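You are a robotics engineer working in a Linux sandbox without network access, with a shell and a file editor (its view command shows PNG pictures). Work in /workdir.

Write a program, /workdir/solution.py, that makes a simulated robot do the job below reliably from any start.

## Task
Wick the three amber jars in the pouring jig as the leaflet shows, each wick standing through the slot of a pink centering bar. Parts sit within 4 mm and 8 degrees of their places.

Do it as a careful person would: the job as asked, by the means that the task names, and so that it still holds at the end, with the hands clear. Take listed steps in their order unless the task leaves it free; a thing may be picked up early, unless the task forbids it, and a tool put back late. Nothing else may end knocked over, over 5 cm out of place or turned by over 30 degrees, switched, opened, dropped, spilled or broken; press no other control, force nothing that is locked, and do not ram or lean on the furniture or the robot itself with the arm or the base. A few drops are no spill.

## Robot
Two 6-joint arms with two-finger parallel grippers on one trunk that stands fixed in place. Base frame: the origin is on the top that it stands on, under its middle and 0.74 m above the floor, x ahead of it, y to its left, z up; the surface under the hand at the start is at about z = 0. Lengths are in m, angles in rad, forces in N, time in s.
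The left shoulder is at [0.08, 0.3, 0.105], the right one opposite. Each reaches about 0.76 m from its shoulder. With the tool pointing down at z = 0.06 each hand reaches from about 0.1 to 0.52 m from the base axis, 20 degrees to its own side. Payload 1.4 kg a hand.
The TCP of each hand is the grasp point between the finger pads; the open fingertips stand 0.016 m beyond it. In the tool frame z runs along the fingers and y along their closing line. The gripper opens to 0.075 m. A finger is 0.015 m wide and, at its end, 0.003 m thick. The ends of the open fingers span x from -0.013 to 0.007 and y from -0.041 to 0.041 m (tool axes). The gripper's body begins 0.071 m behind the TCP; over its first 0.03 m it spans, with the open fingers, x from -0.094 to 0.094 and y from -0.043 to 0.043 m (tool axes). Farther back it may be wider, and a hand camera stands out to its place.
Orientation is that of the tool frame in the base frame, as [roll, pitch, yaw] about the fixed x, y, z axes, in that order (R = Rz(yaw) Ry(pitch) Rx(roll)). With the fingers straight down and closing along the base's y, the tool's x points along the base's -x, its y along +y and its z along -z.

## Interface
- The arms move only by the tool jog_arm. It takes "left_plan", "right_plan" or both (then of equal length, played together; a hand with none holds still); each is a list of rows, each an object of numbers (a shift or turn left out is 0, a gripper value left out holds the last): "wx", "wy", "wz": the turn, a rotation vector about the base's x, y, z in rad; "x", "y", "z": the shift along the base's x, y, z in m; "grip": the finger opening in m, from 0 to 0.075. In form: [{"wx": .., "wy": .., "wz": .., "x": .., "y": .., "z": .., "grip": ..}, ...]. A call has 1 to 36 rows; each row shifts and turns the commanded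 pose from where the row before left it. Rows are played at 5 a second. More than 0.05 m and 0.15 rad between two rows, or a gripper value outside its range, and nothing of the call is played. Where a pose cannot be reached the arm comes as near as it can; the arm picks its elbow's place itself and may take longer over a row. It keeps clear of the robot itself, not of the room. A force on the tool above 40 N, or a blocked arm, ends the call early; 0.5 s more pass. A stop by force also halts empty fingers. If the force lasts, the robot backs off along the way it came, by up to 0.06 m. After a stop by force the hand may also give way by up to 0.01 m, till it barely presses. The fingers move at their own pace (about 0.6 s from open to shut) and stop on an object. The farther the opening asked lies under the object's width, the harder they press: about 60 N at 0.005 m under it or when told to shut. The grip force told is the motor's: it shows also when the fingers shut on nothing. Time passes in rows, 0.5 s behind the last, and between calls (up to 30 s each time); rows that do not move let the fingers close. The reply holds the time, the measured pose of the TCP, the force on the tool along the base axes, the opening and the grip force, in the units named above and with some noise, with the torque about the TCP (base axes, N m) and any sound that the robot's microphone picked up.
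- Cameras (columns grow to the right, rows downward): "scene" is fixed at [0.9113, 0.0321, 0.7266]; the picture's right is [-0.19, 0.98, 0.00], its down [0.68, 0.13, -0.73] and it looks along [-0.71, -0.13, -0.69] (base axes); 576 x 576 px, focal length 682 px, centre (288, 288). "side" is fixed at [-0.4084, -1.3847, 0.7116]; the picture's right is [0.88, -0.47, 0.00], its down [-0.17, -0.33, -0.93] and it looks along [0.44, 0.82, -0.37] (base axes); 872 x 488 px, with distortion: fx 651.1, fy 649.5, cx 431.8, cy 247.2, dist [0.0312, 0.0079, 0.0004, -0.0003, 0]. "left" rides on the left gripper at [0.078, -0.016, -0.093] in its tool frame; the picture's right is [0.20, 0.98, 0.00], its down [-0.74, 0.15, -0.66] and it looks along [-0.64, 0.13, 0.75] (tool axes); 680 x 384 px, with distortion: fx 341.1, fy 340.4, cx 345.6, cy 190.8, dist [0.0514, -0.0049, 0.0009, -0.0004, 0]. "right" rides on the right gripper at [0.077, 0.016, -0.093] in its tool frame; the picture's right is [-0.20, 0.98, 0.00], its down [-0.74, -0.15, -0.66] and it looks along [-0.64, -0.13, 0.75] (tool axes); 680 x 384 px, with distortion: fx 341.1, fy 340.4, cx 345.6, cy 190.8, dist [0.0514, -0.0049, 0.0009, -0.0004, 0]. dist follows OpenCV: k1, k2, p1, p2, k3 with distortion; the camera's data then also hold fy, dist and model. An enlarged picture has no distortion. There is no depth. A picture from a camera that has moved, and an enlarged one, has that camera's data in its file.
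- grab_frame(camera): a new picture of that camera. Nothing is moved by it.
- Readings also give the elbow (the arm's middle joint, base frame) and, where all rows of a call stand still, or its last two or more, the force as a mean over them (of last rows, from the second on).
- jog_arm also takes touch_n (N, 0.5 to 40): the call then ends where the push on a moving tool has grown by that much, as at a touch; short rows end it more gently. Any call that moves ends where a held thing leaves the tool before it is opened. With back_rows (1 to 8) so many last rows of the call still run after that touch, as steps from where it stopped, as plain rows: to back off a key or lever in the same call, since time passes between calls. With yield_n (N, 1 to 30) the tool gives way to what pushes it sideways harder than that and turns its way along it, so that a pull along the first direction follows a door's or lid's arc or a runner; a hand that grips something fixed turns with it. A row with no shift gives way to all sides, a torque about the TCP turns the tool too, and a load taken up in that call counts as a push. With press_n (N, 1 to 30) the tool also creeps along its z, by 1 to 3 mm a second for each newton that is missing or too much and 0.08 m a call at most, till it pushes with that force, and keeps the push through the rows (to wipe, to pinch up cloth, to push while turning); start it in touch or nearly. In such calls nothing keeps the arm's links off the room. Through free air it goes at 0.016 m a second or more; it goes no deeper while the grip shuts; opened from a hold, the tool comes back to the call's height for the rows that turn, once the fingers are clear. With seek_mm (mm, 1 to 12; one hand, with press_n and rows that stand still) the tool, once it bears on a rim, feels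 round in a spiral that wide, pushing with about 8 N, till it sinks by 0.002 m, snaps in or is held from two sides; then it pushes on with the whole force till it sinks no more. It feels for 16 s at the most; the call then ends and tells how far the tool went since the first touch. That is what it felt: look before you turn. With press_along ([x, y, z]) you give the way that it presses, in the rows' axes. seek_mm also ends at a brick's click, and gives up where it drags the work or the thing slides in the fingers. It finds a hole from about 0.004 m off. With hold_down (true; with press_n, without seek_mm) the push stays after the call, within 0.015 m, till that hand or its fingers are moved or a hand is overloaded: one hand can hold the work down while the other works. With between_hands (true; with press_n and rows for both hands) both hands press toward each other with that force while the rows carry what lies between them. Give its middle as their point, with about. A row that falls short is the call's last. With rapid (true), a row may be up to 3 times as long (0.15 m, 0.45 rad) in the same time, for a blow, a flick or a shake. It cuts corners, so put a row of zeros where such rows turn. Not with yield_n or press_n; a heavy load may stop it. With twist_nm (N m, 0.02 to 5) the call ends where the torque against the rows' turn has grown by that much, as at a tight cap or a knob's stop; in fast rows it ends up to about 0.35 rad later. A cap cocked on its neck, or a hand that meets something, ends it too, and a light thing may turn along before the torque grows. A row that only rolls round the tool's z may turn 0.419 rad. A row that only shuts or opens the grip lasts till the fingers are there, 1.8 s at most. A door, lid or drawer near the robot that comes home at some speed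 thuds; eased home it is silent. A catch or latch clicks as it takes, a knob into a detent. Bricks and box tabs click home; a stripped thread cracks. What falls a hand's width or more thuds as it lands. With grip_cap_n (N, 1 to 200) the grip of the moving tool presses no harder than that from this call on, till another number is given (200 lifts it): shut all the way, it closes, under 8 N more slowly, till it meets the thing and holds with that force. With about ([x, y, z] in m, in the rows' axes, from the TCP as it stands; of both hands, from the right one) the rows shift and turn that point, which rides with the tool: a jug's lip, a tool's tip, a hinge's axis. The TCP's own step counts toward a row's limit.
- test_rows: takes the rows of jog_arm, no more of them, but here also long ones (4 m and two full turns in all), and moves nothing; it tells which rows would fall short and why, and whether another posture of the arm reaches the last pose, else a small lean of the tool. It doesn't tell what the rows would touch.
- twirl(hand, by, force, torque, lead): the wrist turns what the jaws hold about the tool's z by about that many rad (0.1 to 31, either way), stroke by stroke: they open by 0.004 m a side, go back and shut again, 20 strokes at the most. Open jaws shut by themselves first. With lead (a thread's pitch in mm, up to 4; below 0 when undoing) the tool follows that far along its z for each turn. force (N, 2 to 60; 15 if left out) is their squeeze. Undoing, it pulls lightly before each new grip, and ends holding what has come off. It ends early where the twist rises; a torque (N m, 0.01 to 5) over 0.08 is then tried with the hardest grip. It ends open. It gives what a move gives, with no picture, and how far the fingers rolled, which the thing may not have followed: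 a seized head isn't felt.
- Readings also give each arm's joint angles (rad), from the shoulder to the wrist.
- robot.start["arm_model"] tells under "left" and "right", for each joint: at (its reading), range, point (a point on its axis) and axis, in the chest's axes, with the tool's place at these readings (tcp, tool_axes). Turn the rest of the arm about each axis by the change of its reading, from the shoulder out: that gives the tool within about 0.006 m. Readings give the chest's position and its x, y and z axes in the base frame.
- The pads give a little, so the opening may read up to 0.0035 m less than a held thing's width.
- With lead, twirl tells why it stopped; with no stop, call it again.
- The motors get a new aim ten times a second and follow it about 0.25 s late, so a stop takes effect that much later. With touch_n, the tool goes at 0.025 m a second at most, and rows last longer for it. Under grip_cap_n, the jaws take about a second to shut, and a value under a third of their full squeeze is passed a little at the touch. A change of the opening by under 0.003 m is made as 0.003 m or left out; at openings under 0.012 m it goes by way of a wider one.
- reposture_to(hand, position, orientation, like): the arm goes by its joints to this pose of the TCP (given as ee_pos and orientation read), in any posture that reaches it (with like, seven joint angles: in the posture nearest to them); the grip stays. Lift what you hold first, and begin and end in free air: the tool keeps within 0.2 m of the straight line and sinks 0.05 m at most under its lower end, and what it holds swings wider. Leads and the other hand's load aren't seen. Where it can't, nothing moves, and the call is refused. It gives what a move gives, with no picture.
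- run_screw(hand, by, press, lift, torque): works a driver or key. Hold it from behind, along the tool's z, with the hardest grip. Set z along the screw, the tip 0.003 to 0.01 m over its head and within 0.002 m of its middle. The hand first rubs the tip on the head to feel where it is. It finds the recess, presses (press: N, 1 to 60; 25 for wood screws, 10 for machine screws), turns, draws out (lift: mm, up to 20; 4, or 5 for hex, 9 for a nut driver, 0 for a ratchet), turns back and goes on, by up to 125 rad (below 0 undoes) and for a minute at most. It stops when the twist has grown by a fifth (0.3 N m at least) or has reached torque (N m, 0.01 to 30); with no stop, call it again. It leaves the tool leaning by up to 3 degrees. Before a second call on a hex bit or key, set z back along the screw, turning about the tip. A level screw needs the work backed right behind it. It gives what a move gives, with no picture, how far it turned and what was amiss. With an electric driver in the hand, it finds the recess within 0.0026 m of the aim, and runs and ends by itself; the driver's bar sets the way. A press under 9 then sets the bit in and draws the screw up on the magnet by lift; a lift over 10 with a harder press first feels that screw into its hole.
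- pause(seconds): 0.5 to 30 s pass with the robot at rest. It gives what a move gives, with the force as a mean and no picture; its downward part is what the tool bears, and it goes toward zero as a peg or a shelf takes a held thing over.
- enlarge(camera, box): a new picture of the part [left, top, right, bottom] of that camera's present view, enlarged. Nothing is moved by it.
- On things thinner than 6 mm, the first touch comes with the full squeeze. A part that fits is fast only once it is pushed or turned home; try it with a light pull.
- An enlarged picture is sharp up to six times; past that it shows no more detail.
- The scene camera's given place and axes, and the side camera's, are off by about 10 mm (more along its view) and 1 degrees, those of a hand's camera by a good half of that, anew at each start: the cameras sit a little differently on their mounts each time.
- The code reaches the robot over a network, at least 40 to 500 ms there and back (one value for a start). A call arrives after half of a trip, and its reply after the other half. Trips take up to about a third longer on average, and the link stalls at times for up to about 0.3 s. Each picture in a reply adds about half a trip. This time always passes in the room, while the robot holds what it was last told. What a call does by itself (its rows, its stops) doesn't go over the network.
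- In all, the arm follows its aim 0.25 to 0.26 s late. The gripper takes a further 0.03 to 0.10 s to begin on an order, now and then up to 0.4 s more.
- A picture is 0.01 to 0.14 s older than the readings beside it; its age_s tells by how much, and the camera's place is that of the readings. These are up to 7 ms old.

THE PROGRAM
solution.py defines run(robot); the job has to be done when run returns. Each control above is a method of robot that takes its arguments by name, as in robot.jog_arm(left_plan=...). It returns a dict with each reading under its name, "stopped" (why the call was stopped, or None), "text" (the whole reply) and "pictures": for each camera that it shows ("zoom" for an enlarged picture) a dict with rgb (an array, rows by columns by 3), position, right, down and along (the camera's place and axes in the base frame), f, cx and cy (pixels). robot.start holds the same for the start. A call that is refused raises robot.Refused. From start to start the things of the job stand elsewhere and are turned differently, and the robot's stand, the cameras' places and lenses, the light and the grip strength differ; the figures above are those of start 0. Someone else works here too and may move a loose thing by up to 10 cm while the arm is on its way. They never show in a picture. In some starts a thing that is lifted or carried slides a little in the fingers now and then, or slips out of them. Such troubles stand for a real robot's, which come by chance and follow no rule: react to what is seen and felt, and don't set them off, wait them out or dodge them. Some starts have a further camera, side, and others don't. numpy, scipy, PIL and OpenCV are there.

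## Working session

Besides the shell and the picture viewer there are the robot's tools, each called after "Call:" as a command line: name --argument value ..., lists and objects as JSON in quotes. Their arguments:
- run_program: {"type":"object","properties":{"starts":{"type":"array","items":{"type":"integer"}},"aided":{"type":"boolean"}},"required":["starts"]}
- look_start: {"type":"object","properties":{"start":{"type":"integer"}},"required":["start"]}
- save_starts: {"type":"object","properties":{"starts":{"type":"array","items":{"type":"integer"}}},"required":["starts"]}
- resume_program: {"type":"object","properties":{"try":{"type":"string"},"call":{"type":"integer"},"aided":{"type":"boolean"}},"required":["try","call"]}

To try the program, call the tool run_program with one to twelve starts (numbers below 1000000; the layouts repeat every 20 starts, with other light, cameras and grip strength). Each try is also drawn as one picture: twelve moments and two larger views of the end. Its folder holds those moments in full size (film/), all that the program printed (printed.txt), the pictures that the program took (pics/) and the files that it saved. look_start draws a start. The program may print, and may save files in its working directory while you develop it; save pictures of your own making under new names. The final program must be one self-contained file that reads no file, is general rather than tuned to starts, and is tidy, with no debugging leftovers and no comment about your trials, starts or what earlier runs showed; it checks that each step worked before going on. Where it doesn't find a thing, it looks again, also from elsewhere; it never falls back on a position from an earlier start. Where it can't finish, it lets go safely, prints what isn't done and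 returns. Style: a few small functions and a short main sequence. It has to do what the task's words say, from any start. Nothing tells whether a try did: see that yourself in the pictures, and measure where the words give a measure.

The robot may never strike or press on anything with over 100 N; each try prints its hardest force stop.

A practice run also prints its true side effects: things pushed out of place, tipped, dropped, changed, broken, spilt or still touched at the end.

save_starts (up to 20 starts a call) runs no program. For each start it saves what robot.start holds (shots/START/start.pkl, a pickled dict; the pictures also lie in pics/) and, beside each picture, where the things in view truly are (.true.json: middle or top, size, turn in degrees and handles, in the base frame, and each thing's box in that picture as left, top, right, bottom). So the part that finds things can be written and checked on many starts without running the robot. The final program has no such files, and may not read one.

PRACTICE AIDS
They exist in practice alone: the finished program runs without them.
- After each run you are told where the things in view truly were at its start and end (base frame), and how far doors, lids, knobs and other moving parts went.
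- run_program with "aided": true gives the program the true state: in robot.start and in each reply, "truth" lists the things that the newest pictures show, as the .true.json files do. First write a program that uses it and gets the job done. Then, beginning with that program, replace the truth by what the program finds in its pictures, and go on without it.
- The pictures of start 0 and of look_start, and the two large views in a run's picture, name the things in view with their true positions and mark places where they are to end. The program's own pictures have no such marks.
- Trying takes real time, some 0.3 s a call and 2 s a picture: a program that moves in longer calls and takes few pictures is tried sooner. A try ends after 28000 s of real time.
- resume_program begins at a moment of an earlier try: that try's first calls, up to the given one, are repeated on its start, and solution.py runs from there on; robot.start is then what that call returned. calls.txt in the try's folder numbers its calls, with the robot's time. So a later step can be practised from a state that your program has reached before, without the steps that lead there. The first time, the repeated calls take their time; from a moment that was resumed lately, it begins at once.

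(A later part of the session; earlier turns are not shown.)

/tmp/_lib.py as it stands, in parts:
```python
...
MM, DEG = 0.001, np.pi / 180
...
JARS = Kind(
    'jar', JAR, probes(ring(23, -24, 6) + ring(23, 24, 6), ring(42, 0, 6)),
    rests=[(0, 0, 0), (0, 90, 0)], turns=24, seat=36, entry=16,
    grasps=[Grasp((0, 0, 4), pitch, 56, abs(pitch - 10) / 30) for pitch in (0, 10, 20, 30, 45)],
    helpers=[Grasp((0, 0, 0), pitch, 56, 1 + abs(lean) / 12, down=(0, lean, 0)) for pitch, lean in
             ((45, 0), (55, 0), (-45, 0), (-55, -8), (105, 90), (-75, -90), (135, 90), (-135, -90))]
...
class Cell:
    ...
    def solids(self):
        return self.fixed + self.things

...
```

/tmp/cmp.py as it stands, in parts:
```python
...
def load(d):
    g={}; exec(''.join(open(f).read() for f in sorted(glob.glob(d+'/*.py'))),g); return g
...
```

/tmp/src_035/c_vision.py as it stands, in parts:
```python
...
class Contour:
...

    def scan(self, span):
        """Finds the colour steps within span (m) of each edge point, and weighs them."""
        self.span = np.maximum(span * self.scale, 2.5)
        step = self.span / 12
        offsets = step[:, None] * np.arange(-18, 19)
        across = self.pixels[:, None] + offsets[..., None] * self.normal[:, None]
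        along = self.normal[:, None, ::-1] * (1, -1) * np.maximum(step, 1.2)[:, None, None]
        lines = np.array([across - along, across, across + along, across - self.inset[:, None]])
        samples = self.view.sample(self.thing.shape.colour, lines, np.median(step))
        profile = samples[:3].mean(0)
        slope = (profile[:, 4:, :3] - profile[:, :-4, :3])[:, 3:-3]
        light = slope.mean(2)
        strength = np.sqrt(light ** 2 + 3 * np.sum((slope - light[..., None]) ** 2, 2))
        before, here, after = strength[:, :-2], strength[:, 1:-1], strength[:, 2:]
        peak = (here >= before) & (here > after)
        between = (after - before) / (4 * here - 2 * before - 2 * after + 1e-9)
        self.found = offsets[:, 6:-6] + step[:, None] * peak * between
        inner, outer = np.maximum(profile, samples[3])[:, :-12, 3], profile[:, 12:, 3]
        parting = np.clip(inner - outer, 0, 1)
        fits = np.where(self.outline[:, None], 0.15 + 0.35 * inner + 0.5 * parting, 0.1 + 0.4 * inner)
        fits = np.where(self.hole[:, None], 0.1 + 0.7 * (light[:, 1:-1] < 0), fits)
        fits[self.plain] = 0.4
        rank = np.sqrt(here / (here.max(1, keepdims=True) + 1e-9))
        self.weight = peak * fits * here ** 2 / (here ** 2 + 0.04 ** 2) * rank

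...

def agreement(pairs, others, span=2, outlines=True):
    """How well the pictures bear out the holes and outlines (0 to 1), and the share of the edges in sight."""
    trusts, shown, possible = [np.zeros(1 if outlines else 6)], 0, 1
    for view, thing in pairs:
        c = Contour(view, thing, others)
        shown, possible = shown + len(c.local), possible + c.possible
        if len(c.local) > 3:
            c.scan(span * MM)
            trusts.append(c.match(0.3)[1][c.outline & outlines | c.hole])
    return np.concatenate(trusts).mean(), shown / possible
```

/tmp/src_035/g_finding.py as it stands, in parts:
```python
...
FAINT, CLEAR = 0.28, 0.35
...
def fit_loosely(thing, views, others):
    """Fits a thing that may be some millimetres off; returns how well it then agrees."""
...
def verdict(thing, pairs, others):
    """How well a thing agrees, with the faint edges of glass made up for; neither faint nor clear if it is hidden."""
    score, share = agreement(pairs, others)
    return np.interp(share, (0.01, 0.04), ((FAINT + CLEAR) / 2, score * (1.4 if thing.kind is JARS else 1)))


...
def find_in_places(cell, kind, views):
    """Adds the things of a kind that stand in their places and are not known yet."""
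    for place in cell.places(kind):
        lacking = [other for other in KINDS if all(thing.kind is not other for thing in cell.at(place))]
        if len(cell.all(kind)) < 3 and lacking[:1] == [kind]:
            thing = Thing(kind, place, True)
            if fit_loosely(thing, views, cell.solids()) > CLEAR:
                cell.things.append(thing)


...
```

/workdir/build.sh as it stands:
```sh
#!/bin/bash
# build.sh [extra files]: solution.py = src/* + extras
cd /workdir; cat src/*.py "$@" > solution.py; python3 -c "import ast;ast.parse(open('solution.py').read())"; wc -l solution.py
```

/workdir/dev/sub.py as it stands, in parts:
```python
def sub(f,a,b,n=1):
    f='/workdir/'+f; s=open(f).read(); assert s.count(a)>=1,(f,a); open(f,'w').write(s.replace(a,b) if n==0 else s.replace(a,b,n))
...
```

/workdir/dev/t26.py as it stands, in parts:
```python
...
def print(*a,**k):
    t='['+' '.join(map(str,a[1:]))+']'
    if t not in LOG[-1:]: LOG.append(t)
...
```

```bash
cd /workdir/dev; cat /tmp/b1.log /tmp/b2.log; cat > t58.py <<'EOF'
import pickle,numpy as np
np.set_printoptions(precision=2,suppress=True,linewidth=200)
r=pickle.load(open('/tmp/b1.pkl','rb'))+pickle.load(open('/tmp/b2.pkl','rb'))
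for k in ('jar','wick','bar'):
  for held in (0,1):
    for wrong in (0,1):
        a=[x for x in r if x[2]==k and x[3]==held and x[4]==wrong and (wrong or 'err' in x[7])]
        if not a: continue
        v=np.array([x[5:7] for x in a]); q=(50,75,90,97,100) if wrong else (0,3,10,25,50)
        print(k,'held' if held else 'rest','WRONG' if wrong else 'right',len(a),'colour',np.percentile(v[:,0],q),'blind',np.percentile(v[:,1],q), 'pass28 %.2f'%(v[:,0]>0.28).mean(), *['b>%.2f: %.2f'%(th,((v[:,0]>0.28)|(v[:,1]>th)).mean()) for th in (0.45,0.5,0.55,0.6)])
for x in r:
    if not x[4] and x[5]<0.36: print(x[:4],'%.2f %.2f'%x[5:7],x[7])
EOF
python3 t58.py
```

```text
real	6m49.161s
user	6m41.194s
sys	0m4.433s
jar rest right 247 colour [0.38 0.52 0.59 0.7  0.82] blind [0.41 0.58 0.7  0.76 0.81] pass28 1.00 b>0.45: 1.00 b>0.50: 1.00 b>0.55: 1.00 b>0.60: 1.00
jar rest WRONG 153 colour [0.1  0.14 0.19 0.31 0.65] blind [0.16 0.2  0.25 0.33 0.49] pass28 0.04 b>0.45: 0.04 b>0.50: 0.04 b>0.55: 0.04 b>0.60: 0.04
jar held right 138 colour [0.51 0.56 0.63 0.65 0.69] blind [0.44 0.58 0.68 0.71 0.74] pass28 1.00 b>0.45: 1.00 b>0.50: 1.00 b>0.55: 1.00 b>0.60: 1.00
jar held WRONG 83 colour [0.3  0.34 0.4  0.42 0.57] blind [0.31 0.35 0.38 0.41 0.53] pass28 0.59 b>0.45: 0.59 b>0.50: 0.59 b>0.55: 0.59 b>0.60: 0.59
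wick rest right 254 colour [0.64 0.67 0.72 0.8  0.89] blind [0.54 0.78 0.82 0.87 0.9 ] pass28 1.00 b>0.45: 1.00 b>0.50: 1.00 b>0.55: 1.00 b>0.60: 1.00
wick rest WRONG 148 colour [0.05 0.12 0.21 0.27 0.94] blind [0.16 0.27 0.34 0.51 0.93] pass28 0.03 b>0.45: 0.05 b>0.50: 0.04 b>0.55: 0.03 b>0.60: 0.03
wick held right 137 colour [0.17 0.23 0.6  0.67 0.74] blind [0.63 0.69 0.72 0.75 0.8 ] pass28 0.95 b>0.45: 1.00 b>0.50: 1.00 b>0.55: 1.00 b>0.60: 1.00
wick held WRONG 79 colour [0.11 0.17 0.24 0.3  0.32] blind [0.21 0.26 0.34 0.37 0.42] pass28 0.05 b>0.45: 0.05 b>0.50: 0.05 b>0.55: 0.05 b>0.60: 0.05
bar rest right 210 colour [0.55 0.63 0.72 0.76 0.81] blind [0.69 0.77 0.82 0.86 0.89] pass28 1.00 b>0.45: 1.00 b>0.50: 1.00 b>0.55: 1.00 b>0.60: 1.00
bar rest WRONG 124 colour [0.05 0.1  0.2  0.39 0.45] blind [0.17 0.24 0.37 0.54 0.63] pass28 0.06 b>0.45: 0.07 b>0.50: 0.07 b>0.55: 0.06 b>0.60: 0.06
bar held right 183 colour [0.45 0.61 0.65 0.69 0.73] blind [0.58 0.75 0.79 0.81 0.85] pass28 1.00 b>0.45: 1.00 b>0.50: 1.00 b>0.55: 1.00 b>0.60: 1.00
bar held WRONG 103 colour [0.23 0.28 0.34 0.41 0.58] blind [0.3  0.35 0.45 0.58 0.67] pass28 0.25 b>0.45: 0.26 b>0.50: 0.25 b>0.55: 0.25 b>0.60: 0.25
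('036_start263', 204, 'wick', True) 0.22 0.72 err(0.0 0.6 0.1 y-1 t0/0 z142)
('036_start263', 227, 'wick', False) 0.04 0.10 FAR(248 74 66)
('036_start263', 242, 'wick', False) 0.04 0.08 FAR(245 86 68)
('036_start263', 401, 'wick', True) 0.17 0.71 err(0.0 -0.6 0.3 y-0 t1/0 z139)
('036_start263', 440, 'wick', True) 0.25 0.72 err(-0.4 0.1 -0.0 y0 t1/0 z140)
('036_start263', 480, 'wick', True) 0.23 0.71 err(-0.2 -0.2 0.0 y-1 t0/0 z140)
('036_start263', 535, 'wick', True) 0.17 0.75 err(-0.4 0.1 0.1 y-1 t1/1 z139)
('036_start263', 620, 'wick', True) 0.22 0.75 err(0.1 0.0 0.4 y-1 t0/0 z136)
('036_start263', 699, 'wick', True) 0.23 0.71 err(0.1 -0.3 0.1 y-1 t0/0 z138)
('035_start241', 656, 'bar', True) 0.32 0.00 unseen
('035_start242', 133, 'jar', False) 0.10 0.23 FAR(474 142 43)
('035_start257', 131, 'jar', False) 0.07 0.10 FAR(471 18 41)
```

```bash
cd /workdir; cat > /tmp/e2.py <<'EOF'
import sys; sys.path.insert(0,'/workdir/dev')
from sub import sub
sub('src/c_vision.py','''    def scan(self, span):
        """Finds the colour steps within span (m) of each edge point, and weighs them."""''','''    def scan(self, span, coloured=True):
        """Finds the steps within span (m) of each edge point, and weighs them by their colours or by strength alone."""''')
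sub('src/c_vision.py','''self.weight = peak * fits * here''','''self.weight = peak * (fits if coloured else 1) * here''')
sub('src/c_vision.py','''def agreement(pairs, others, span=2, outlines=True):''','''def agreement(pairs, others, span=2, outlines=True, coloured=True):''')
sub('src/c_vision.py','''            c.scan(span * MM)
            trusts''','''            c.scan(span * MM, coloured)
            trusts''')
sub('src/g_finding.py','''    """How well a thing agrees, with the faint edges of glass made up for; neither faint nor clear if it is hidden."""
    score, share = agreement(pairs, others)
    return np.interp(share, (0.01, 0.04), ((FAINT + CLEAR) / 2, score * (1.4 if thing.kind is JARS else 1)))
''','''    """How well a thing agrees; neither faint nor clear if it is hidden.

    The faint colours of glass are made up for, and bare edges count for less, but will do where sun bleaches a thing.
    """
    score, share = agreement(pairs, others)
    score = max(score * (1.4 if thing.kind is JARS else 1), agreement(pairs, others, coloured=False)[0] - 0.25)
    return np.interp(share, (0.01, 0.04), ((FAINT + CLEAR) / 2, score))
''')
sub('src/g_finding.py','''            if fit_loosely(thing, views, cell.solids()) > CLEAR:
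''','''            if fit_loosely(thing, views, cell.solids()) > CLEAR and norm((thing.T - place)[:2, 3]) < 0.018:
''')
EOF
python3 /tmp/e2.py; awk 'length>120' src/*.py; cd dev; export OMP_NUM_THREADS=1; python3 snap.py 036_start263 204 227 401 440 699; cat refind.py
```

```text
#204   look hand [-0.2 -0.1 0.1|-0.0 0.0 0.0] | wick 0.47 err(0.2 0.5 0.0 y-1 t0/0 z142) held[-0.2 0.1 -4.1|0.1 0.5 0.2] | jar 0.91 err(-0.5 0.1 -0.1 t0/0 z48) d[0.2 0.0 -0.1|0.1 -0.0 0.0]
#227   look hand [-0.0 -0.0 0.0|0.0 0.0 0.0] | wick 0.04 FAR(248 74 66) d[3.7 -1.6 0.1|0.0 0.4 -1.8]
#401   look hand [0.0 0.4 -0.0|-0.0 -0.0 0.0] | wick 0.50 err(-0.0 -0.1 0.3 y-0 t1/0 z139) held[0.4 0.1 -0.6|-0.2 -0.0 0.1] | jar 0.95 err(-0.6 0.1 -0.1 t0/0 z48) d[-0.0 0.0 -0.1|0.2 -0.1 0.0]
#440   look hand [0.0 0.5 -0.1|-0.0 0.0 -0.0] | wick 0.52 err(-0.5 -0.4 0.0 y0 t1/0 z140) held[-0.3 0.1 -1.6|-0.1 0.1 -0.3] | jar 0.91 err(-0.6 0.1 -0.1 t0/0 z48) d[-0.0 -0.0 -0.1|0.2 -0.1 0.0]
#699   look hand [0.0 0.1 0.0|0.0 -0.0 -0.0] | wick 0.49 err(0.0 -0.1 0.1 y-1 t0/0 z138) held[-0.5 0.2 -0.8|0.3 -0.3 0.2] | jar 0.98 err(-0.5 0.1 -0.1 t0/0 z48) d[-0.0 -0.1 -0.1|0.2 -0.1 -0.0]
"""refind.py RUN [N..]: runs today's finder on the views of each search of a run."""
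from snap import *
import snap, time
snap.ECHO=False
SH={k:v for k,v in globals().items() if isinstance(v,Shape)}|dict(FINGERS); SH.setdefault('LINK',SH.get('UPPER_ARM'))
def views_of(R,s):
    out=[]; 
    for n,T,bl in s['views']:
        (name,p),=R.log[n][2]['pictures'].items()
        v=View(dict(p,rgb=cv2.imread(R.files[n])[:,:,::-1]),T,None,[Body(B,SH.get('FOREARM',SH[k]) if k=='LINK' and i and bl[i-1][0]=='LINK' else SH[k]) for i,(k,B) in enumerate(bl)]); v.n=n; out.append(v)
    return out
def state(R,s):
    c,_,_=rebuild(R,s); c.doubted=list(s['doubted']); vs=views_of(R,s); seen={}
    for v in vs: c.balanced(v,c.greys[R.log[v.n][1]['camera']])
    for v in sorted(vs,key=lambda v:v.n):
        for t in R.log[v.n][2].get('truth') or []: seen[t['name'],tuple(t['centre'])]=t
    c.robot.truth=list(seen.values())
    if not c.robot.truth: c.robot.truth=None
    return c,vs
def near(c,s,vs): return len(vs)<9 and bool(c.doubted)
def missing_truth(c):
    j=c._jig; W=np.array([[0,1,0,j[0]],[-1,0,0,j[1]],[0,0,1,0.012],[0,0,0,1.]])@inv(c.jig.T)
    return [(t,apply(inv(W),np.array(t['centre']))) for t in c.robot.truth or [] if t['name'] in NAMES and all(norm(apply(W,x.T[:3,3])-t['centre'])>0.012 or x.kind.name!=NAMES[t['name']] for x in c.things)]
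if __name__=='__main__':
  for run in sys.argv[1:]:
    run,*ns=run.split(':'); R=load(run)
    for s in R.snaps:
        if s['what']!='find' or ns and str(s['n']) not in ns: continue
        c,vs=state(R,s); known=list(c.things); t0=time.time()
        if len(known)==9: continue
        want=' '.join('%s(z%d t%d)'%(NAMES[t['name']],t['centre'][2]*1000,t['tilt']) for t,_ in missing_truth(c)) if known else ''
        spots=SPOTS[norm(SPOTS[:,None,:2]-np.array(c.doubted)[-3:,:2],axis=2).min(1)<0.13] if near(c,s,vs) else SPOTS
        find_all(c,vs,spots)
        new=[t for t in c.things if t not in known]; errs=[t.kind.name+' '+snap._err(c,t) for t in new]
        bad=lambda e:'FAR' in e or 'unseen' in e or max(abs(float(x)) for x in e.split('(')[1].split()[:3])>3
        print(run[2:],s['n'],'%dv %.0fs'%(len(vs),time.time()-t0),want,'->',len(c.things),*(errs if known else [e for e in errs if bad(e)]),'MISSING '*(len(c.things)<9),flush=True)
```

Call:
save_starts --starts '[400,401,402,403,404,405,406,407,408,409,410,411,412,413,414,415,416,417,418,419]'

```text
shots/400: start.pkl, pics/000_scene.true.json, pics/000_right.true.json, pics/000_left.true.json, pics/000_side.true.json
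shots/401: start.pkl, pics/000_scene.true.json, pics/000_right.true.json, pics/000_left.true.json, pics/000_side.true.json
shots/402: start.pkl, pics/000_scene.true.json, pics/000_right.true.json, pics/000_left.true.json, pics/000_side.true.json
shots/403: start.pkl, pics/000_scene.true.json, pics/000_right.true.json, pics/000_left.true.json, pics/000_side.true.json
shots/404: start.pkl, pics/000_scene.true.json, pics/000_right.true.json, pics/000_left.true.json, pics/000_side.true.json
shots/405: start.pkl, pics/000_scene.true.json, pics/000_right.true.json, pics/000_left.true.json, pics/000_side.true.json
shots/406: start.pkl, pics/000_scene.true.json, pics/000_right.true.json, pics/000_left.true.json, pics/000_side.true.json
shots/407: start.pkl, pics/000_scene.true.json, pics/000_right.true.json, pics/000_left.true.json, pics/000_side.true.json
shots/408: start.pkl, pics/000_scene.true.json, pics/000_right.true.json, pics/000_left.true.json, pics/000_side.true.json
shots/409: start.pkl, pics/000_scene.true.json, pics/000_right.true.json, pics/000_left.true.json, pics/000_side.true.json
shots/410: start.pkl, pics/000_scene.true.json, pics/000_right.true.json, pics/000_left.true.json, pics/000_side.true.json
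shots/411: start.pkl, pics/000_scene.true.json, pics/000_right.true.json, pics/000_left.true.json, pics/000_side.true.json
shots/412: start.pkl, pics/000_scene.true.json, pics/000_right.true.json, pics/000_left.true.json, pics/000_side.true.json
shots/413: start.pkl, pics/000_scene.true.json, pics/000_right.true.json, pics/000_left.true.json, pics/000_side.true.json
shots/414: start.pkl, pics/000_scene.true.json, pics/000_right.true.json, pics/000_left.true.json, pics/000_side.true.json
shots/415: start.pkl, pics/000_scene.true.json, pics/000_right.true.json, pics/000_left.true.json, pics/000_side.true.json
shots/416: start.pkl, pics/000_scene.true.json, pics/000_right.true.json, pics/000_left.true.json, pics/000_side.true.json
shots/417: start.pkl, pics/000_scene.true.json, pics/000_right.true.json, pics/000_left.true.json, pics/000_side.true.json
shots/418: start.pkl, pics/000_scene.true.json, pics/000_right.true.json, pics/000_left.true.json, pics/000_side.true.json
shots/419: start.pkl, pics/000_scene.true.json, pics/000_right.true.json, pics/000_left.true.json, pics/000_side.true.json
```

Call:
save_starts --starts '[420,421,422,423,424,425,426,427,428,429,430,431,432,433,434,435,436,437,438,439]'

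```text
shots/420: start.pkl, pics/000_scene.true.json, pics/000_right.true.json, pics/000_left.true.json, pics/000_side.true.json
shots/421: start.pkl, pics/000_scene.true.json, pics/000_right.true.json, pics/000_left.true.json, pics/000_side.true.json
shots/422: start.pkl, pics/000_scene.true.json, pics/000_right.true.json, pics/000_left.true.json, pics/000_side.true.json
shots/423: start.pkl, pics/000_scene.true.json, pics/000_right.true.json, pics/000_left.true.json, pics/000_side.true.json
shots/424: start.pkl, pics/000_scene.true.json, pics/000_right.true.json, pics/000_left.true.json, pics/000_side.true.json
shots/425: start.pkl, pics/000_scene.true.json, pics/000_right.true.json, pics/000_left.true.json, pics/000_side.true.json
shots/426: start.pkl, pics/000_scene.true.json, pics/000_right.true.json, pics/000_left.true.json, pics/000_side.true.json
shots/427: start.pkl, pics/000_scene.true.json, pics/000_right.true.json, pics/000_left.true.json, pics/000_side.true.json
shots/428: start.pkl, pics/000_scene.true.json, pics/000_right.true.json, pics/000_left.true.json, pics/000_side.true.json
shots/429: start.pkl, pics/000_scene.true.json, pics/000_right.true.json, pics/000_left.true.json, pics/000_side.true.json
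shots/430: start.pkl, pics/000_scene.true.json, pics/000_right.true.json, pics/000_left.true.json, pics/000_side.true.json
shots/431: start.pkl, pics/000_scene.true.json, pics/000_right.true.json, pics/000_left.true.json, pics/000_side.true.json
shots/432: start.pkl, pics/000_scene.true.json, pics/000_right.true.json, pics/000_left.true.json, pics/000_side.true.json
shots/433: start.pkl, pics/000_scene.true.json, pics/000_right.true.json, pics/000_left.true.json, pics/000_side.true.json
shots/434: start.pkl, pics/000_scene.true.json, pics/000_right.true.json, pics/000_left.true.json, pics/000_side.true.json
shots/435: start.pkl, pics/000_scene.true.json, pics/000_right.true.json, pics/000_left.true.json, pics/000_side.true.json
shots/436: start.pkl, pics/000_scene.true.json, pics/000_right.true.json, pics/000_left.true.json, pics/000_side.true.json
shots/437: start.pkl, pics/000_scene.true.json, pics/000_right.true.json, pics/000_left.true.json, pics/000_side.true.json
shots/438: start.pkl, pics/000_scene.true.json, pics/000_right.true.json, pics/000_left.true.json, pics/000_side.true.json
shots/439: start.pkl, pics/000_scene.true.json, pics/000_right.true.json, pics/000_left.true.json, pics/000_side.true.json
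```

Call:
save_starts --starts '[440,441,442,443,444,445,446,447,448,449,450,451,452,453,454,455,456,457,458,459]'

```text
shots/440: start.pkl, pics/000_scene.true.json, pics/000_right.true.json, pics/000_left.true.json, pics/000_side.true.json
shots/441: start.pkl, pics/000_scene.true.json, pics/000_right.true.json, pics/000_left.true.json, pics/000_side.true.json
shots/442: start.pkl, pics/000_scene.true.json, pics/000_right.true.json, pics/000_left.true.json, pics/000_side.true.json
shots/443: start.pkl, pics/000_scene.true.json, pics/000_right.true.json, pics/000_left.true.json, pics/000_side.true.json
shots/444: start.pkl, pics/000_scene.true.json, pics/000_right.true.json, pics/000_left.true.json, pics/000_side.true.json
shots/445: start.pkl, pics/000_scene.true.json, pics/000_right.true.json, pics/000_left.true.json, pics/000_side.true.json
shots/446: start.pkl, pics/000_scene.true.json, pics/000_right.true.json, pics/000_left.true.json, pics/000_side.true.json
shots/447: start.pkl, pics/000_scene.true.json, pics/000_right.true.json, pics/000_left.true.json, pics/000_side.true.json
shots/448: start.pkl, pics/000_scene.true.json, pics/000_right.true.json, pics/000_left.true.json, pics/000_side.true.json
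shots/449: start.pkl, pics/000_scene.true.json, pics/000_right.true.json, pics/000_left.true.json, pics/000_side.true.json
shots/450: start.pkl, pics/000_scene.true.json, pics/000_right.true.json, pics/000_left.true.json, pics/000_side.true.json
shots/451: start.pkl, pics/000_scene.true.json, pics/000_right.true.json, pics/000_left.true.json, pics/000_side.true.json
shots/452: start.pkl, pics/000_scene.true.json, pics/000_right.true.json, pics/000_left.true.json, pics/000_side.true.json
shots/453: start.pkl, pics/000_scene.true.json, pics/000_right.true.json, pics/000_left.true.json, pics/000_side.true.json
shots/454: start.pkl, pics/000_scene.true.json, pics/000_right.true.json, pics/000_left.true.json, pics/000_side.true.json
shots/455: start.pkl, pics/000_scene.true.json, pics/000_right.true.json, pics/000_left.true.json, pics/000_side.true.json
shots/456: start.pkl, pics/000_scene.true.json, pics/000_right.true.json, pics/000_left.true.json, pics/000_side.true.json
shots/457: start.pkl, pics/000_scene.true.json, pics/000_right.true.json, pics/000_left.true.json, pics/000_side.true.json
shots/458: start.pkl, pics/000_scene.true.json, pics/000_right.true.json, pics/000_left.true.json, pics/000_side.true.json
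shots/459: start.pkl, pics/000_scene.true.json, pics/000_right.true.json, pics/000_left.true.json, pics/000_side.true.json
```

```bash
cd /workdir/dev; cat > t59.py <<'EOF'
import cv2,numpy as np
ims=[]
for n in range(400,460):
    a=cv2.resize(cv2.imread(f'/workdir/shots/{n}/pics/000_scene.png'),(180,180),interpolation=cv2.INTER_AREA)
    cv2.putText(a,str(n),(2,16),0,0.6,(0,0,0),4); cv2.putText(a,str(n),(2,16),0,0.6,(0,255,255),1); ims.append(a)
cv2.imwrite('/workdir/view/a.png',np.vstack([np.hstack(ims[i:i+10]) for i in range(0,60,10)]))
EOF
python3 t59.py
```

```text
(no output)
```

View /workdir/view/a.png

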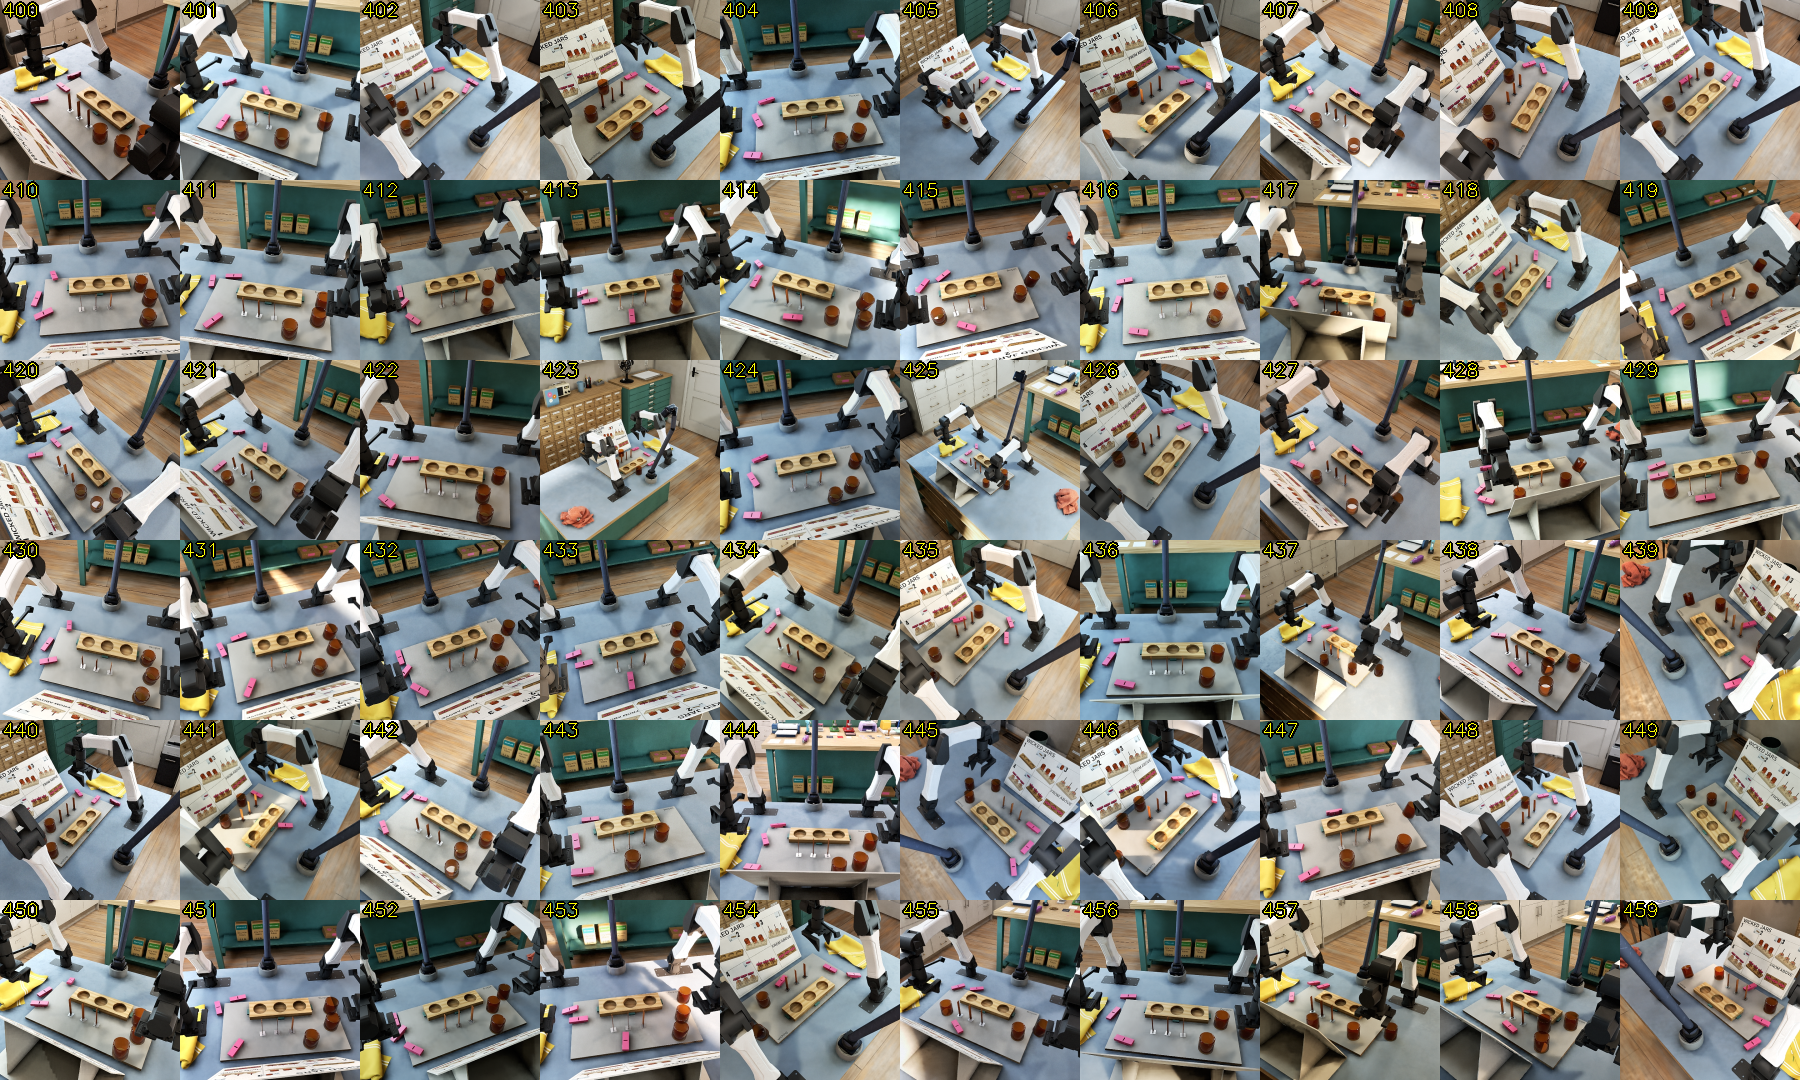

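```bash
cd /workdir; ./build.sh dev/logger.py dev/recorder.py; rm -rf /tmp/src_037; cp -r src /tmp/src_037
```

```text
1852 solution.py
```

Call:
run_program --starts '[263,417,437,441,446,423,425,453]' --aided true

```text
start 263: the program ran to its end; ended at 668 s after 606 calls; force stops 0; side effects: none; picture: runs/040_start263/film.png
truly, at the start (base frame, m): amber jar middle [0.135, 0.008, 0.03], turned 134.0 degrees; wooden wick middle [0.345, 0.015, 0.058], turned -82.0 degrees; centering bar middle [0.266, -0.24, 0.02], turned -179.0 degrees; amber jar middle [0.332, 0.092, 0.042], turned 72.0 degrees; wooden wick middle [0.345, -0.045, 0.058], turned -100.0 degrees; centering bar middle [0.147, -0.169, 0.008], turned 83.0 degrees; amber jar middle [0.428, -0.056, 0.042], turned -100.0 degrees; wooden wick middle [0.345, -0.105, 0.058], turned -87.0 degrees; centering bar middle [0.409, -0.23, 0.02], turned -99.0 degrees; yellow tea towel middle [0.313, -0.442, 0.008], its own corners [[0.161, -0.397, 0.001], [0.163, -0.528, 0.001], [0.208, -0.487, 0.006], [0.374, -0.334, 0.001]], 35% lying open; wicking board middle [0.305, -0.02, 0.01], turned -90.0 degrees; leaflet middle [0.58, -0.034, 0.133], turned -91.0 degrees; pouring jig middle [0.23, -0.02, 0.023], turned -90.0 degrees
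truly, at the end (base frame, m): amber jar middle [0.23, -0.109, 0.048], turned 101.0 degrees; wooden wick middle [0.231, 0.067, 0.069], turned -91.0 degrees; centering bar middle [0.23, -0.021, 0.081], turned -90.0 degrees; amber jar middle [0.23, 0.069, 0.048], turned 83.0 degrees; wooden wick middle [0.229, -0.108, 0.069], turned -89.0 degrees; centering bar middle [0.231, 0.069, 0.081], turned 90.0 degrees; amber jar middle [0.23, -0.021, 0.048], turned -64.0 degrees; wooden wick middle [0.229, -0.02, 0.069], turned -90.0 degrees; centering bar middle [0.23, -0.109, 0.081], turned -90.0 degrees; yellow tea towel middle [0.313, -0.442, 0.008], its own corners [[0.161, -0.397, 0.001], [0.163, -0.528, 0.001], [0.208, -0.487, 0.006], [0.374, -0.334, 0.001]], 35% lying open; wicking board middle [0.305, -0.02, 0.01], turned -90.0 degrees; leaflet middle [0.58, -0.034, 0.133], turned -91.0 degrees; pouring jig middle [0.23, -0.02, 0.023], turned -90.0 degrees
Trouble: a jar has been moved
All jars are in place.
All wicks are in place.
All bars are in place.
cpu 119 s, calls 606, pictures 198

start 417: the program ran to its end; ended at 718 s after 664 calls; force stops 0; side effects: none; picture: runs/040_start417/film.png
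truly, at the start (base frame, m): amber jar middle [0.326, 0.328, 0.03], turned -133.0 degrees; wooden wick middle [0.395, 0.065, 0.058], turned -82.0 degrees; centering bar middle [0.196, -0.218, 0.015], turned 167.0 degrees; amber jar middle [0.424, 0.2, 0.042], turned -13.0 degrees; wooden wick middle [0.395, 0.005, 0.058], turned -100.0 degrees; centering bar middle [0.19, -0.155, 0.011], turned 164.0 degrees; amber jar middle [0.476, 0.02, 0.042], turned 62.0 degrees; wooden wick middle [0.395, -0.055, 0.058], turned -87.0 degrees; centering bar middle [0.372, -0.217, 0.02], turned 42.0 degrees; yellow tea towel middle [0.363, -0.392, 0.008], its own corners [[0.211, -0.347, 0.001], [0.213, -0.478, 0.001], [0.258, -0.437, 0.006], [0.424, -0.284, 0.001]], 35% lying open; wicking board middle [0.355, 0.03, 0.01], turned -90.0 degrees; pouring jig middle [0.28, 0.03, 0.023], turned -90.0 degrees; leaflet middle [0.625, 0.03, 0.133], turned -90.0 degrees
truly, at the end (base frame, m): amber jar middle [0.28, 0.119, 0.048], turned -168.0 degrees; wooden wick middle [0.281, 0.119, 0.069], turned -91.0 degrees; centering bar middle [0.28, -0.059, 0.081], turned -90.0 degrees; amber jar middle [0.28, 0.029, 0.048], turned -41.0 degrees; wooden wick middle [0.28, 0.03, 0.069], turned -90.0 degrees; centering bar middle [0.28, 0.118, 0.081], turned 90.0 degrees; amber jar middle [0.28, -0.059, 0.048], turned 93.0 degrees; wooden wick middle [0.28, -0.058, 0.069], turned -91.0 degrees; centering bar middle [0.28, 0.029, 0.081], turned 90.0 degrees; yellow tea towel middle [0.363, -0.392, 0.008], its own corners [[0.211, -0.347, 0.001], [0.213, -0.478, 0.001], [0.258, -0.437, 0.006], [0.424, -0.284, 0.001]], 35% lying open; wicking board middle [0.355, 0.03, 0.01], turned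 -90.0 degrees; leaflet middle [0.625, 0.03, 0.133], turned -90.0 degrees; pouring jig middle [0.28, 0.03, 0.023], turned -90.0 degrees
All jars are in place.
All wicks are in place.
All bars are in place.
cpu 118 s, calls 664, pictures 200

start 437: the program ran to its end; ended at 746 s after 650 calls; force stops 0; side effects: none; picture: runs/040_start437/film.png
truly, at the start (base frame, m): amber jar middle [0.326, 0.328, 0.03], turned -133.0 degrees; wooden wick middle [0.395, 0.065, 0.058], turned -82.0 degrees; centering bar middle [0.196, -0.218, 0.015], turned 167.0 degrees; amber jar middle [0.424, 0.2, 0.042], turned -13.0 degrees; wooden wick middle [0.395, 0.005, 0.058], turned -100.0 degrees; centering bar middle [0.19, -0.155, 0.011], turned 164.0 degrees; amber jar middle [0.476, 0.02, 0.042], turned 62.0 degrees; wooden wick middle [0.395, -0.055, 0.058], turned -87.0 degrees; centering bar middle [0.372, -0.217, 0.02], turned 42.0 degrees; yellow tea towel middle [0.363, -0.392, 0.008], its own corners [[0.211, -0.347, 0.001], [0.213, -0.478, 0.001], [0.258, -0.437, 0.006], [0.424, -0.284, 0.001]], 35% lying open; wicking board middle [0.355, 0.03, 0.01], turned -90.0 degrees; pouring jig middle [0.28, 0.03, 0.023], turned -90.0 degrees; leaflet middle [0.625, 0.03, 0.133], turned -90.0 degrees
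truly, at the end (base frame, m): amber jar middle [0.28, 0.119, 0.048], turned -169.0 degrees; wooden wick middle [0.28, 0.119, 0.069], turned -90.0 degrees; centering bar middle [0.28, -0.059, 0.081], turned -90.0 degrees; amber jar middle [0.28, 0.029, 0.048], turned -49.0 degrees; wooden wick middle [0.281, 0.03, 0.069], turned -90.0 degrees; centering bar middle [0.281, 0.119, 0.081], turned 90.0 degrees; amber jar middle [0.28, -0.059, 0.048], turned 76.0 degrees; wooden wick middle [0.28, -0.058, 0.069], turned -89.0 degrees; centering bar middle [0.281, 0.029, 0.081], turned 90.0 degrees; yellow tea towel middle [0.363, -0.392, 0.008], its own corners [[0.211, -0.347, 0.001], [0.213, -0.478, 0.001], [0.258, -0.437, 0.006], [0.424, -0.284, 0.001]], 35% lying open; wicking board middle [0.355, 0.03, 0.01], turned -90.0 degrees; leaflet middle [0.625, 0.03, 0.133], turned -90.0 degrees; pouring jig middle [0.28, 0.03, 0.023], turned -90.0 degrees
All jars are in place.
All wicks are in place.
All bars are in place.
cpu 116 s, calls 650, pictures 204

start 441: the program ran to its end; ended at 754 s after 749 calls; force stops 0; side effects: none; picture: runs/040_start441/film.png
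truly, at the start (base frame, m): amber jar middle [0.313, 0.177, 0.042], turned 3.0 degrees; wooden wick middle [0.395, -0.035, 0.058], turned -82.0 degrees; centering bar middle [0.19, -0.126, 0.011], turned -145.0 degrees; amber jar middle [0.449, 0.036, 0.042], turned -156.0 degrees; wooden wick middle [0.395, -0.095, 0.058], turned -100.0 degrees; centering bar middle [0.193, -0.331, 0.012], turned -43.0 degrees; amber jar middle [0.471, -0.124, 0.042], turned -139.0 degrees; wooden wick middle [0.395, -0.155, 0.058], turned -87.0 degrees; centering bar middle [0.44, -0.224, 0.02], turned -2.0 degrees; yellow tea towel middle [0.363, -0.492, 0.008], its own corners [[0.211, -0.447, 0.001], [0.213, -0.578, 0.001], [0.258, -0.537, 0.006], [0.424, -0.384, 0.001]], 35% lying open; wicking board middle [0.355, -0.07, 0.01], turned -90.0 degrees; pouring jig middle [0.28, -0.07, 0.023], turned -90.0 degrees; leaflet middle [0.63, -0.086, 0.133], turned -92.0 degrees; orange t-shirt middle [0.131, 0.628, 0.032], its own corners (two of the hem, then the upper outer ends) [[0.135, 0.549, 0.001], [0.127, 0.621, 0.001], [0.229, 0.677, 0.001], [0.054, 0.573, 0.001]], the middle of its top edge [0.153, 0.712, 0.005], 20% lying open
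truly, at the end (base frame, m): amber jar middle [0.28, 0.017, 0.048], turned -24.0 degrees; wooden wick middle [0.28, 0.018, 0.069], turned -91.0 degrees; centering bar middle [0.28, -0.159, 0.081], turned -90.0 degrees; amber jar middle [0.28, -0.071, 0.048], turned -149.0 degrees; wooden wick middle [0.28, -0.158, 0.069], turned -91.0 degrees; centering bar middle [0.28, 0.017, 0.081], turned 90.0 degrees; amber jar middle [0.28, -0.159, 0.048], turned -116.0 degrees; wooden wick middle [0.281, -0.07, 0.069], turned -91.0 degrees; centering bar middle [0.28, -0.071, 0.081], turned 90.0 degrees; yellow tea towel middle [0.363, -0.492, 0.008], its own corners [[0.211, -0.447, 0.001], [0.213, -0.578, 0.001], [0.258, -0.537, 0.006], [0.424, -0.384, 0.001]], 35% lying open; wicking board middle [0.355, -0.07, 0.01], turned -90.0 degrees; leaflet middle [0.63, -0.086, 0.133], turned -92.0 degrees; pouring jig middle [0.28, -0.07, 0.023], turned -90.0 degrees
Trouble: a jar has been moved
All jars are in place.
All wicks are in place.
All bars are in place.
cpu 135 s, calls 749, pictures 226

start 446: the program ran to its end; ended at 768 s after 605 calls; force stops 0; side effects: none; picture: runs/040_start446/film.png
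truly, at the start (base frame, m): amber jar middle [0.299, 0.211, 0.03], turned 106.0 degrees; wooden wick middle [0.345, -0.035, 0.058], turned -82.0 degrees; centering bar middle [0.275, -0.282, 0.02], turned -119.0 degrees; amber jar middle [0.412, 0.07, 0.042], turned 21.0 degrees; wooden wick middle [0.345, -0.095, 0.058], turned -100.0 degrees; centering bar middle [0.176, -0.335, 0.015], turned -60.0 degrees; amber jar middle [0.426, -0.052, 0.042], turned -9.0 degrees; wooden wick middle [0.345, -0.155, 0.058], turned -87.0 degrees; centering bar middle [0.409, -0.33, 0.017], turned 66.0 degrees; yellow tea towel middle [0.313, -0.492, 0.008], its own corners [[0.161, -0.447, 0.001], [0.163, -0.578, 0.001], [0.208, -0.537, 0.006], [0.374, -0.384, 0.001]], 35% lying open; wicking board middle [0.305, -0.07, 0.01], turned -90.0 degrees; leaflet middle [0.575, -0.07, 0.133], turned -90.0 degrees; pouring jig middle [0.23, -0.07, 0.023], turned -90.0 degrees
truly, at the end (base frame, m): amber jar middle [0.23, -0.071, 0.048], turned 65.0 degrees; wooden wick middle [0.231, -0.071, 0.069], turned -91.0 degrees; centering bar middle [0.23, -0.159, 0.081], turned -90.0 degrees; amber jar middle [0.23, 0.017, 0.048], turned -1.0 degrees; wooden wick middle [0.231, -0.158, 0.069], turned -90.0 degrees; centering bar middle [0.23, 0.017, 0.081], turned 90.0 degrees; amber jar middle [0.23, -0.159, 0.048], turned 28.0 degrees; wooden wick middle [0.229, 0.018, 0.069], turned -90.0 degrees; centering bar middle [0.23, -0.071, 0.081], turned -90.0 degrees; yellow tea towel middle [0.313, -0.492, 0.008], its own corners [[0.161, -0.447, 0.001], [0.163, -0.578, 0.001], [0.208, -0.537, 0.006], [0.374, -0.384, 0.001]], 35% lying open; wicking board middle [0.305, -0.07,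 0.01], turned -90.0 degrees; leaflet middle [0.575, -0.07, 0.133], turned -90.0 degrees; pouring jig middle [0.23, -0.07, 0.023], turned -90.0 degrees
All jars are in place.
All wicks are in place.
All bars are in place.
cpu 115 s, calls 605, pictures 197

start 423: the program ran to its end; ended at 674 s after 623 calls; force stops 0; side effects: none; picture: runs/040_start423/film.png
truly, at the start (base frame, m): amber jar middle [0.135, 0.008, 0.03], turned 134.0 degrees; wooden wick middle [0.345, 0.015, 0.058], turned -82.0 degrees; centering bar middle [0.266, -0.24, 0.02], turned -179.0 degrees; amber jar middle [0.332, 0.092, 0.042], turned 72.0 degrees; wooden wick middle [0.345, -0.045, 0.058], turned -100.0 degrees; centering bar middle [0.147, -0.169, 0.008], turned 83.0 degrees; amber jar middle [0.428, -0.056, 0.042], turned -100.0 degrees; wooden wick middle [0.345, -0.105, 0.058], turned -87.0 degrees; centering bar middle [0.409, -0.23, 0.02], turned -99.0 degrees; yellow tea towel middle [0.313, -0.442, 0.008], its own corners [[0.161, -0.397, 0.001], [0.163, -0.528, 0.001], [0.208, -0.487, 0.006], [0.374, -0.334, 0.001]], 35% lying open; wicking board middle [0.305, -0.02, 0.01], turned -90.0 degrees; leaflet middle [0.58, -0.034, 0.133], turned -91.0 degrees; pouring jig middle [0.23, -0.02, 0.023], turned -90.0 degrees
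truly, at the end (base frame, m): amber jar middle [0.23, -0.109, 0.048], turned 100.0 degrees; wooden wick middle [0.23, 0.067, 0.069], turned -90.0 degrees; centering bar middle [0.23, -0.109, 0.081], turned -90.0 degrees; amber jar middle [0.23, 0.069, 0.048], turned 66.0 degrees; wooden wick middle [0.23, -0.108, 0.069], turned -90.0 degrees; centering bar middle [0.231, 0.069, 0.081], turned 90.0 degrees; amber jar middle [0.23, -0.021, 0.048], turned -39.0 degrees; wooden wick middle [0.231, -0.02, 0.069], turned -90.0 degrees; centering bar middle [0.23, -0.021, 0.081], turned -90.0 degrees; yellow tea towel middle [0.313, -0.442, 0.008], its own corners [[0.161, -0.397, 0.001], [0.163, -0.528, 0.001], [0.208, -0.487, 0.006], [0.374, -0.334, 0.001]], 35% lying open; wicking board middle [0.305, -0.02, 0.01], turned -90.0 degrees; leaflet middle [0.58, -0.034, 0.133], turned -91.0 degrees; pouring jig middle [0.23, -0.02, 0.023], turned -90.0 degrees
Trouble: a jar is not where it was
All jars are in place.
All wicks are in place.
All bars are in place.
cpu 115 s, calls 623, pictures 210

start 425: the program ran to its end; ended at 658 s after 609 calls; force stops 0; side effects: none; picture: runs/040_start425/film.png
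truly, at the start (base frame, m): amber jar middle [0.285, 0.23, 0.042], turned -90.0 degrees; wooden wick middle [0.395, 0.065, 0.058], turned -82.0 degrees; centering bar middle [0.306, -0.19, 0.02], turned -176.0 degrees; amber jar middle [0.455, 0.192, 0.042], turned 55.0 degrees; wooden wick middle [0.395, 0.005, 0.058], turned -100.0 degrees; centering bar middle [0.191, -0.209, 0.011], turned 50.0 degrees; amber jar middle [0.352, 0.315, 0.03], turned 85.0 degrees; wooden wick middle [0.395, -0.055, 0.058], turned -87.0 degrees; centering bar middle [0.412, -0.138, 0.02], turned 93.0 degrees; yellow tea towel middle [0.363, -0.392, 0.008], its own corners [[0.211, -0.347, 0.001], [0.213, -0.478, 0.001], [0.258, -0.437, 0.006], [0.424, -0.284, 0.001]], 35% lying open; wicking board middle [0.355, 0.03, 0.01], turned -90.0 degrees; pouring jig middle [0.28, 0.03, 0.023], turned -90.0 degrees; leaflet middle [0.63, -0.008, 0.133], turned -91.0 degrees
truly, at the end (base frame, m): amber jar middle [0.28, 0.029, 0.048], turned -118.0 degrees; wooden wick middle [0.28, 0.03, 0.069], turned -89.0 degrees; centering bar middle [0.281, 0.029, 0.081], turned -90.0 degrees; amber jar middle [0.281, -0.058, 0.048], turned 13.0 degrees; wooden wick middle [0.281, 0.118, 0.069], turned -89.0 degrees; centering bar middle [0.28, 0.119, 0.081], turned 90.0 degrees; amber jar middle [0.28, 0.119, 0.048], turned 39.0 degrees; wooden wick middle [0.281, -0.057, 0.069], turned -90.0 degrees; centering bar middle [0.281, -0.058, 0.081], turned 90.0 degrees; yellow tea towel middle [0.363, -0.392, 0.008], its own corners [[0.211, -0.347, 0.001], [0.213, -0.478, 0.001], [0.258, -0.437, 0.006], [0.424, -0.284, 0.001]], 35% lying open; leaflet middle [0.63, -0.008, 0.133], turned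 -91.0 degrees; wicking board middle [0.355, 0.03, 0.01], turned -90.0 degrees; pouring jig middle [0.28, 0.03, 0.023], turned -90.0 degrees
All jars are in place.
All wicks are in place.
All bars are in place.
cpu 107 s, calls 609, pictures 204

start 453: the program ran to its end; ended at 790 s after 568 calls; force stops 0; side effects: none; picture: runs/040_start453/film.png
truly, at the start (base frame, m): amber jar middle [0.283, 0.272, 0.042], turned -66.0 degrees; wooden wick middle [0.395, 0.065, 0.058], turned -82.0 degrees; centering bar middle [0.267, -0.229, 0.017], turned 84.0 degrees; amber jar middle [0.385, 0.23, 0.042], turned -90.0 degrees; wooden wick middle [0.395, 0.005, 0.058], turned -100.0 degrees; centering bar middle [0.329, -0.192, 0.02], turned 90.0 degrees; amber jar middle [0.462, 0.194, 0.042], turned -14.0 degrees; wooden wick middle [0.395, -0.055, 0.058], turned -87.0 degrees; centering bar middle [0.46, -0.015, 0.02], turned -9.0 degrees; yellow tea towel middle [0.363, -0.392, 0.008], its own corners [[0.211, -0.347, 0.001], [0.213, -0.478, 0.001], [0.258, -0.437, 0.006], [0.424, -0.284, 0.001]], 35% lying open; wicking board middle [0.355, 0.03, 0.01], turned -90.0 degrees; pouring jig middle [0.28, 0.03, 0.023], turned -90.0 degrees; leaflet middle [0.633, 0.035, 0.133], turned -89.0 degrees
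truly, at the end (base frame, m): amber jar middle [0.28, 0.119, 0.048], turned -98.0 degrees; wooden wick middle [0.28, 0.118, 0.069], turned -90.0 degrees; centering bar middle [0.28, -0.059, 0.081], turned 90.0 degrees; amber jar middle [0.28, 0.029, 0.048], turned -128.0 degrees; wooden wick middle [0.279, 0.03, 0.069], turned -90.0 degrees; centering bar middle [0.28, 0.029, 0.081], turned 90.0 degrees; amber jar middle [0.281, -0.058, 0.048], turned -66.0 degrees; wooden wick middle [0.281, -0.058, 0.069], turned -91.0 degrees; centering bar middle [0.28, 0.119, 0.081], turned -90.0 degrees; yellow tea towel middle [0.363, -0.392, 0.008], its own corners [[0.211, -0.347, 0.001], [0.213, -0.478, 0.001], [0.258, -0.437, 0.006], [0.424, -0.284, 0.001]], 35% lying open; wicking board middle [0.355, 0.03, 0.01], turned -90.0 degrees; leaflet middle [0.633, 0.035, 0.133], turned -89.0 degrees; pouring jig middle [0.28, 0.03, 0.023], turned -90.0 degrees
All jars are in place.
All wicks are in place.
All bars are in place.
cpu 114 s, calls 568, pictures 222
```

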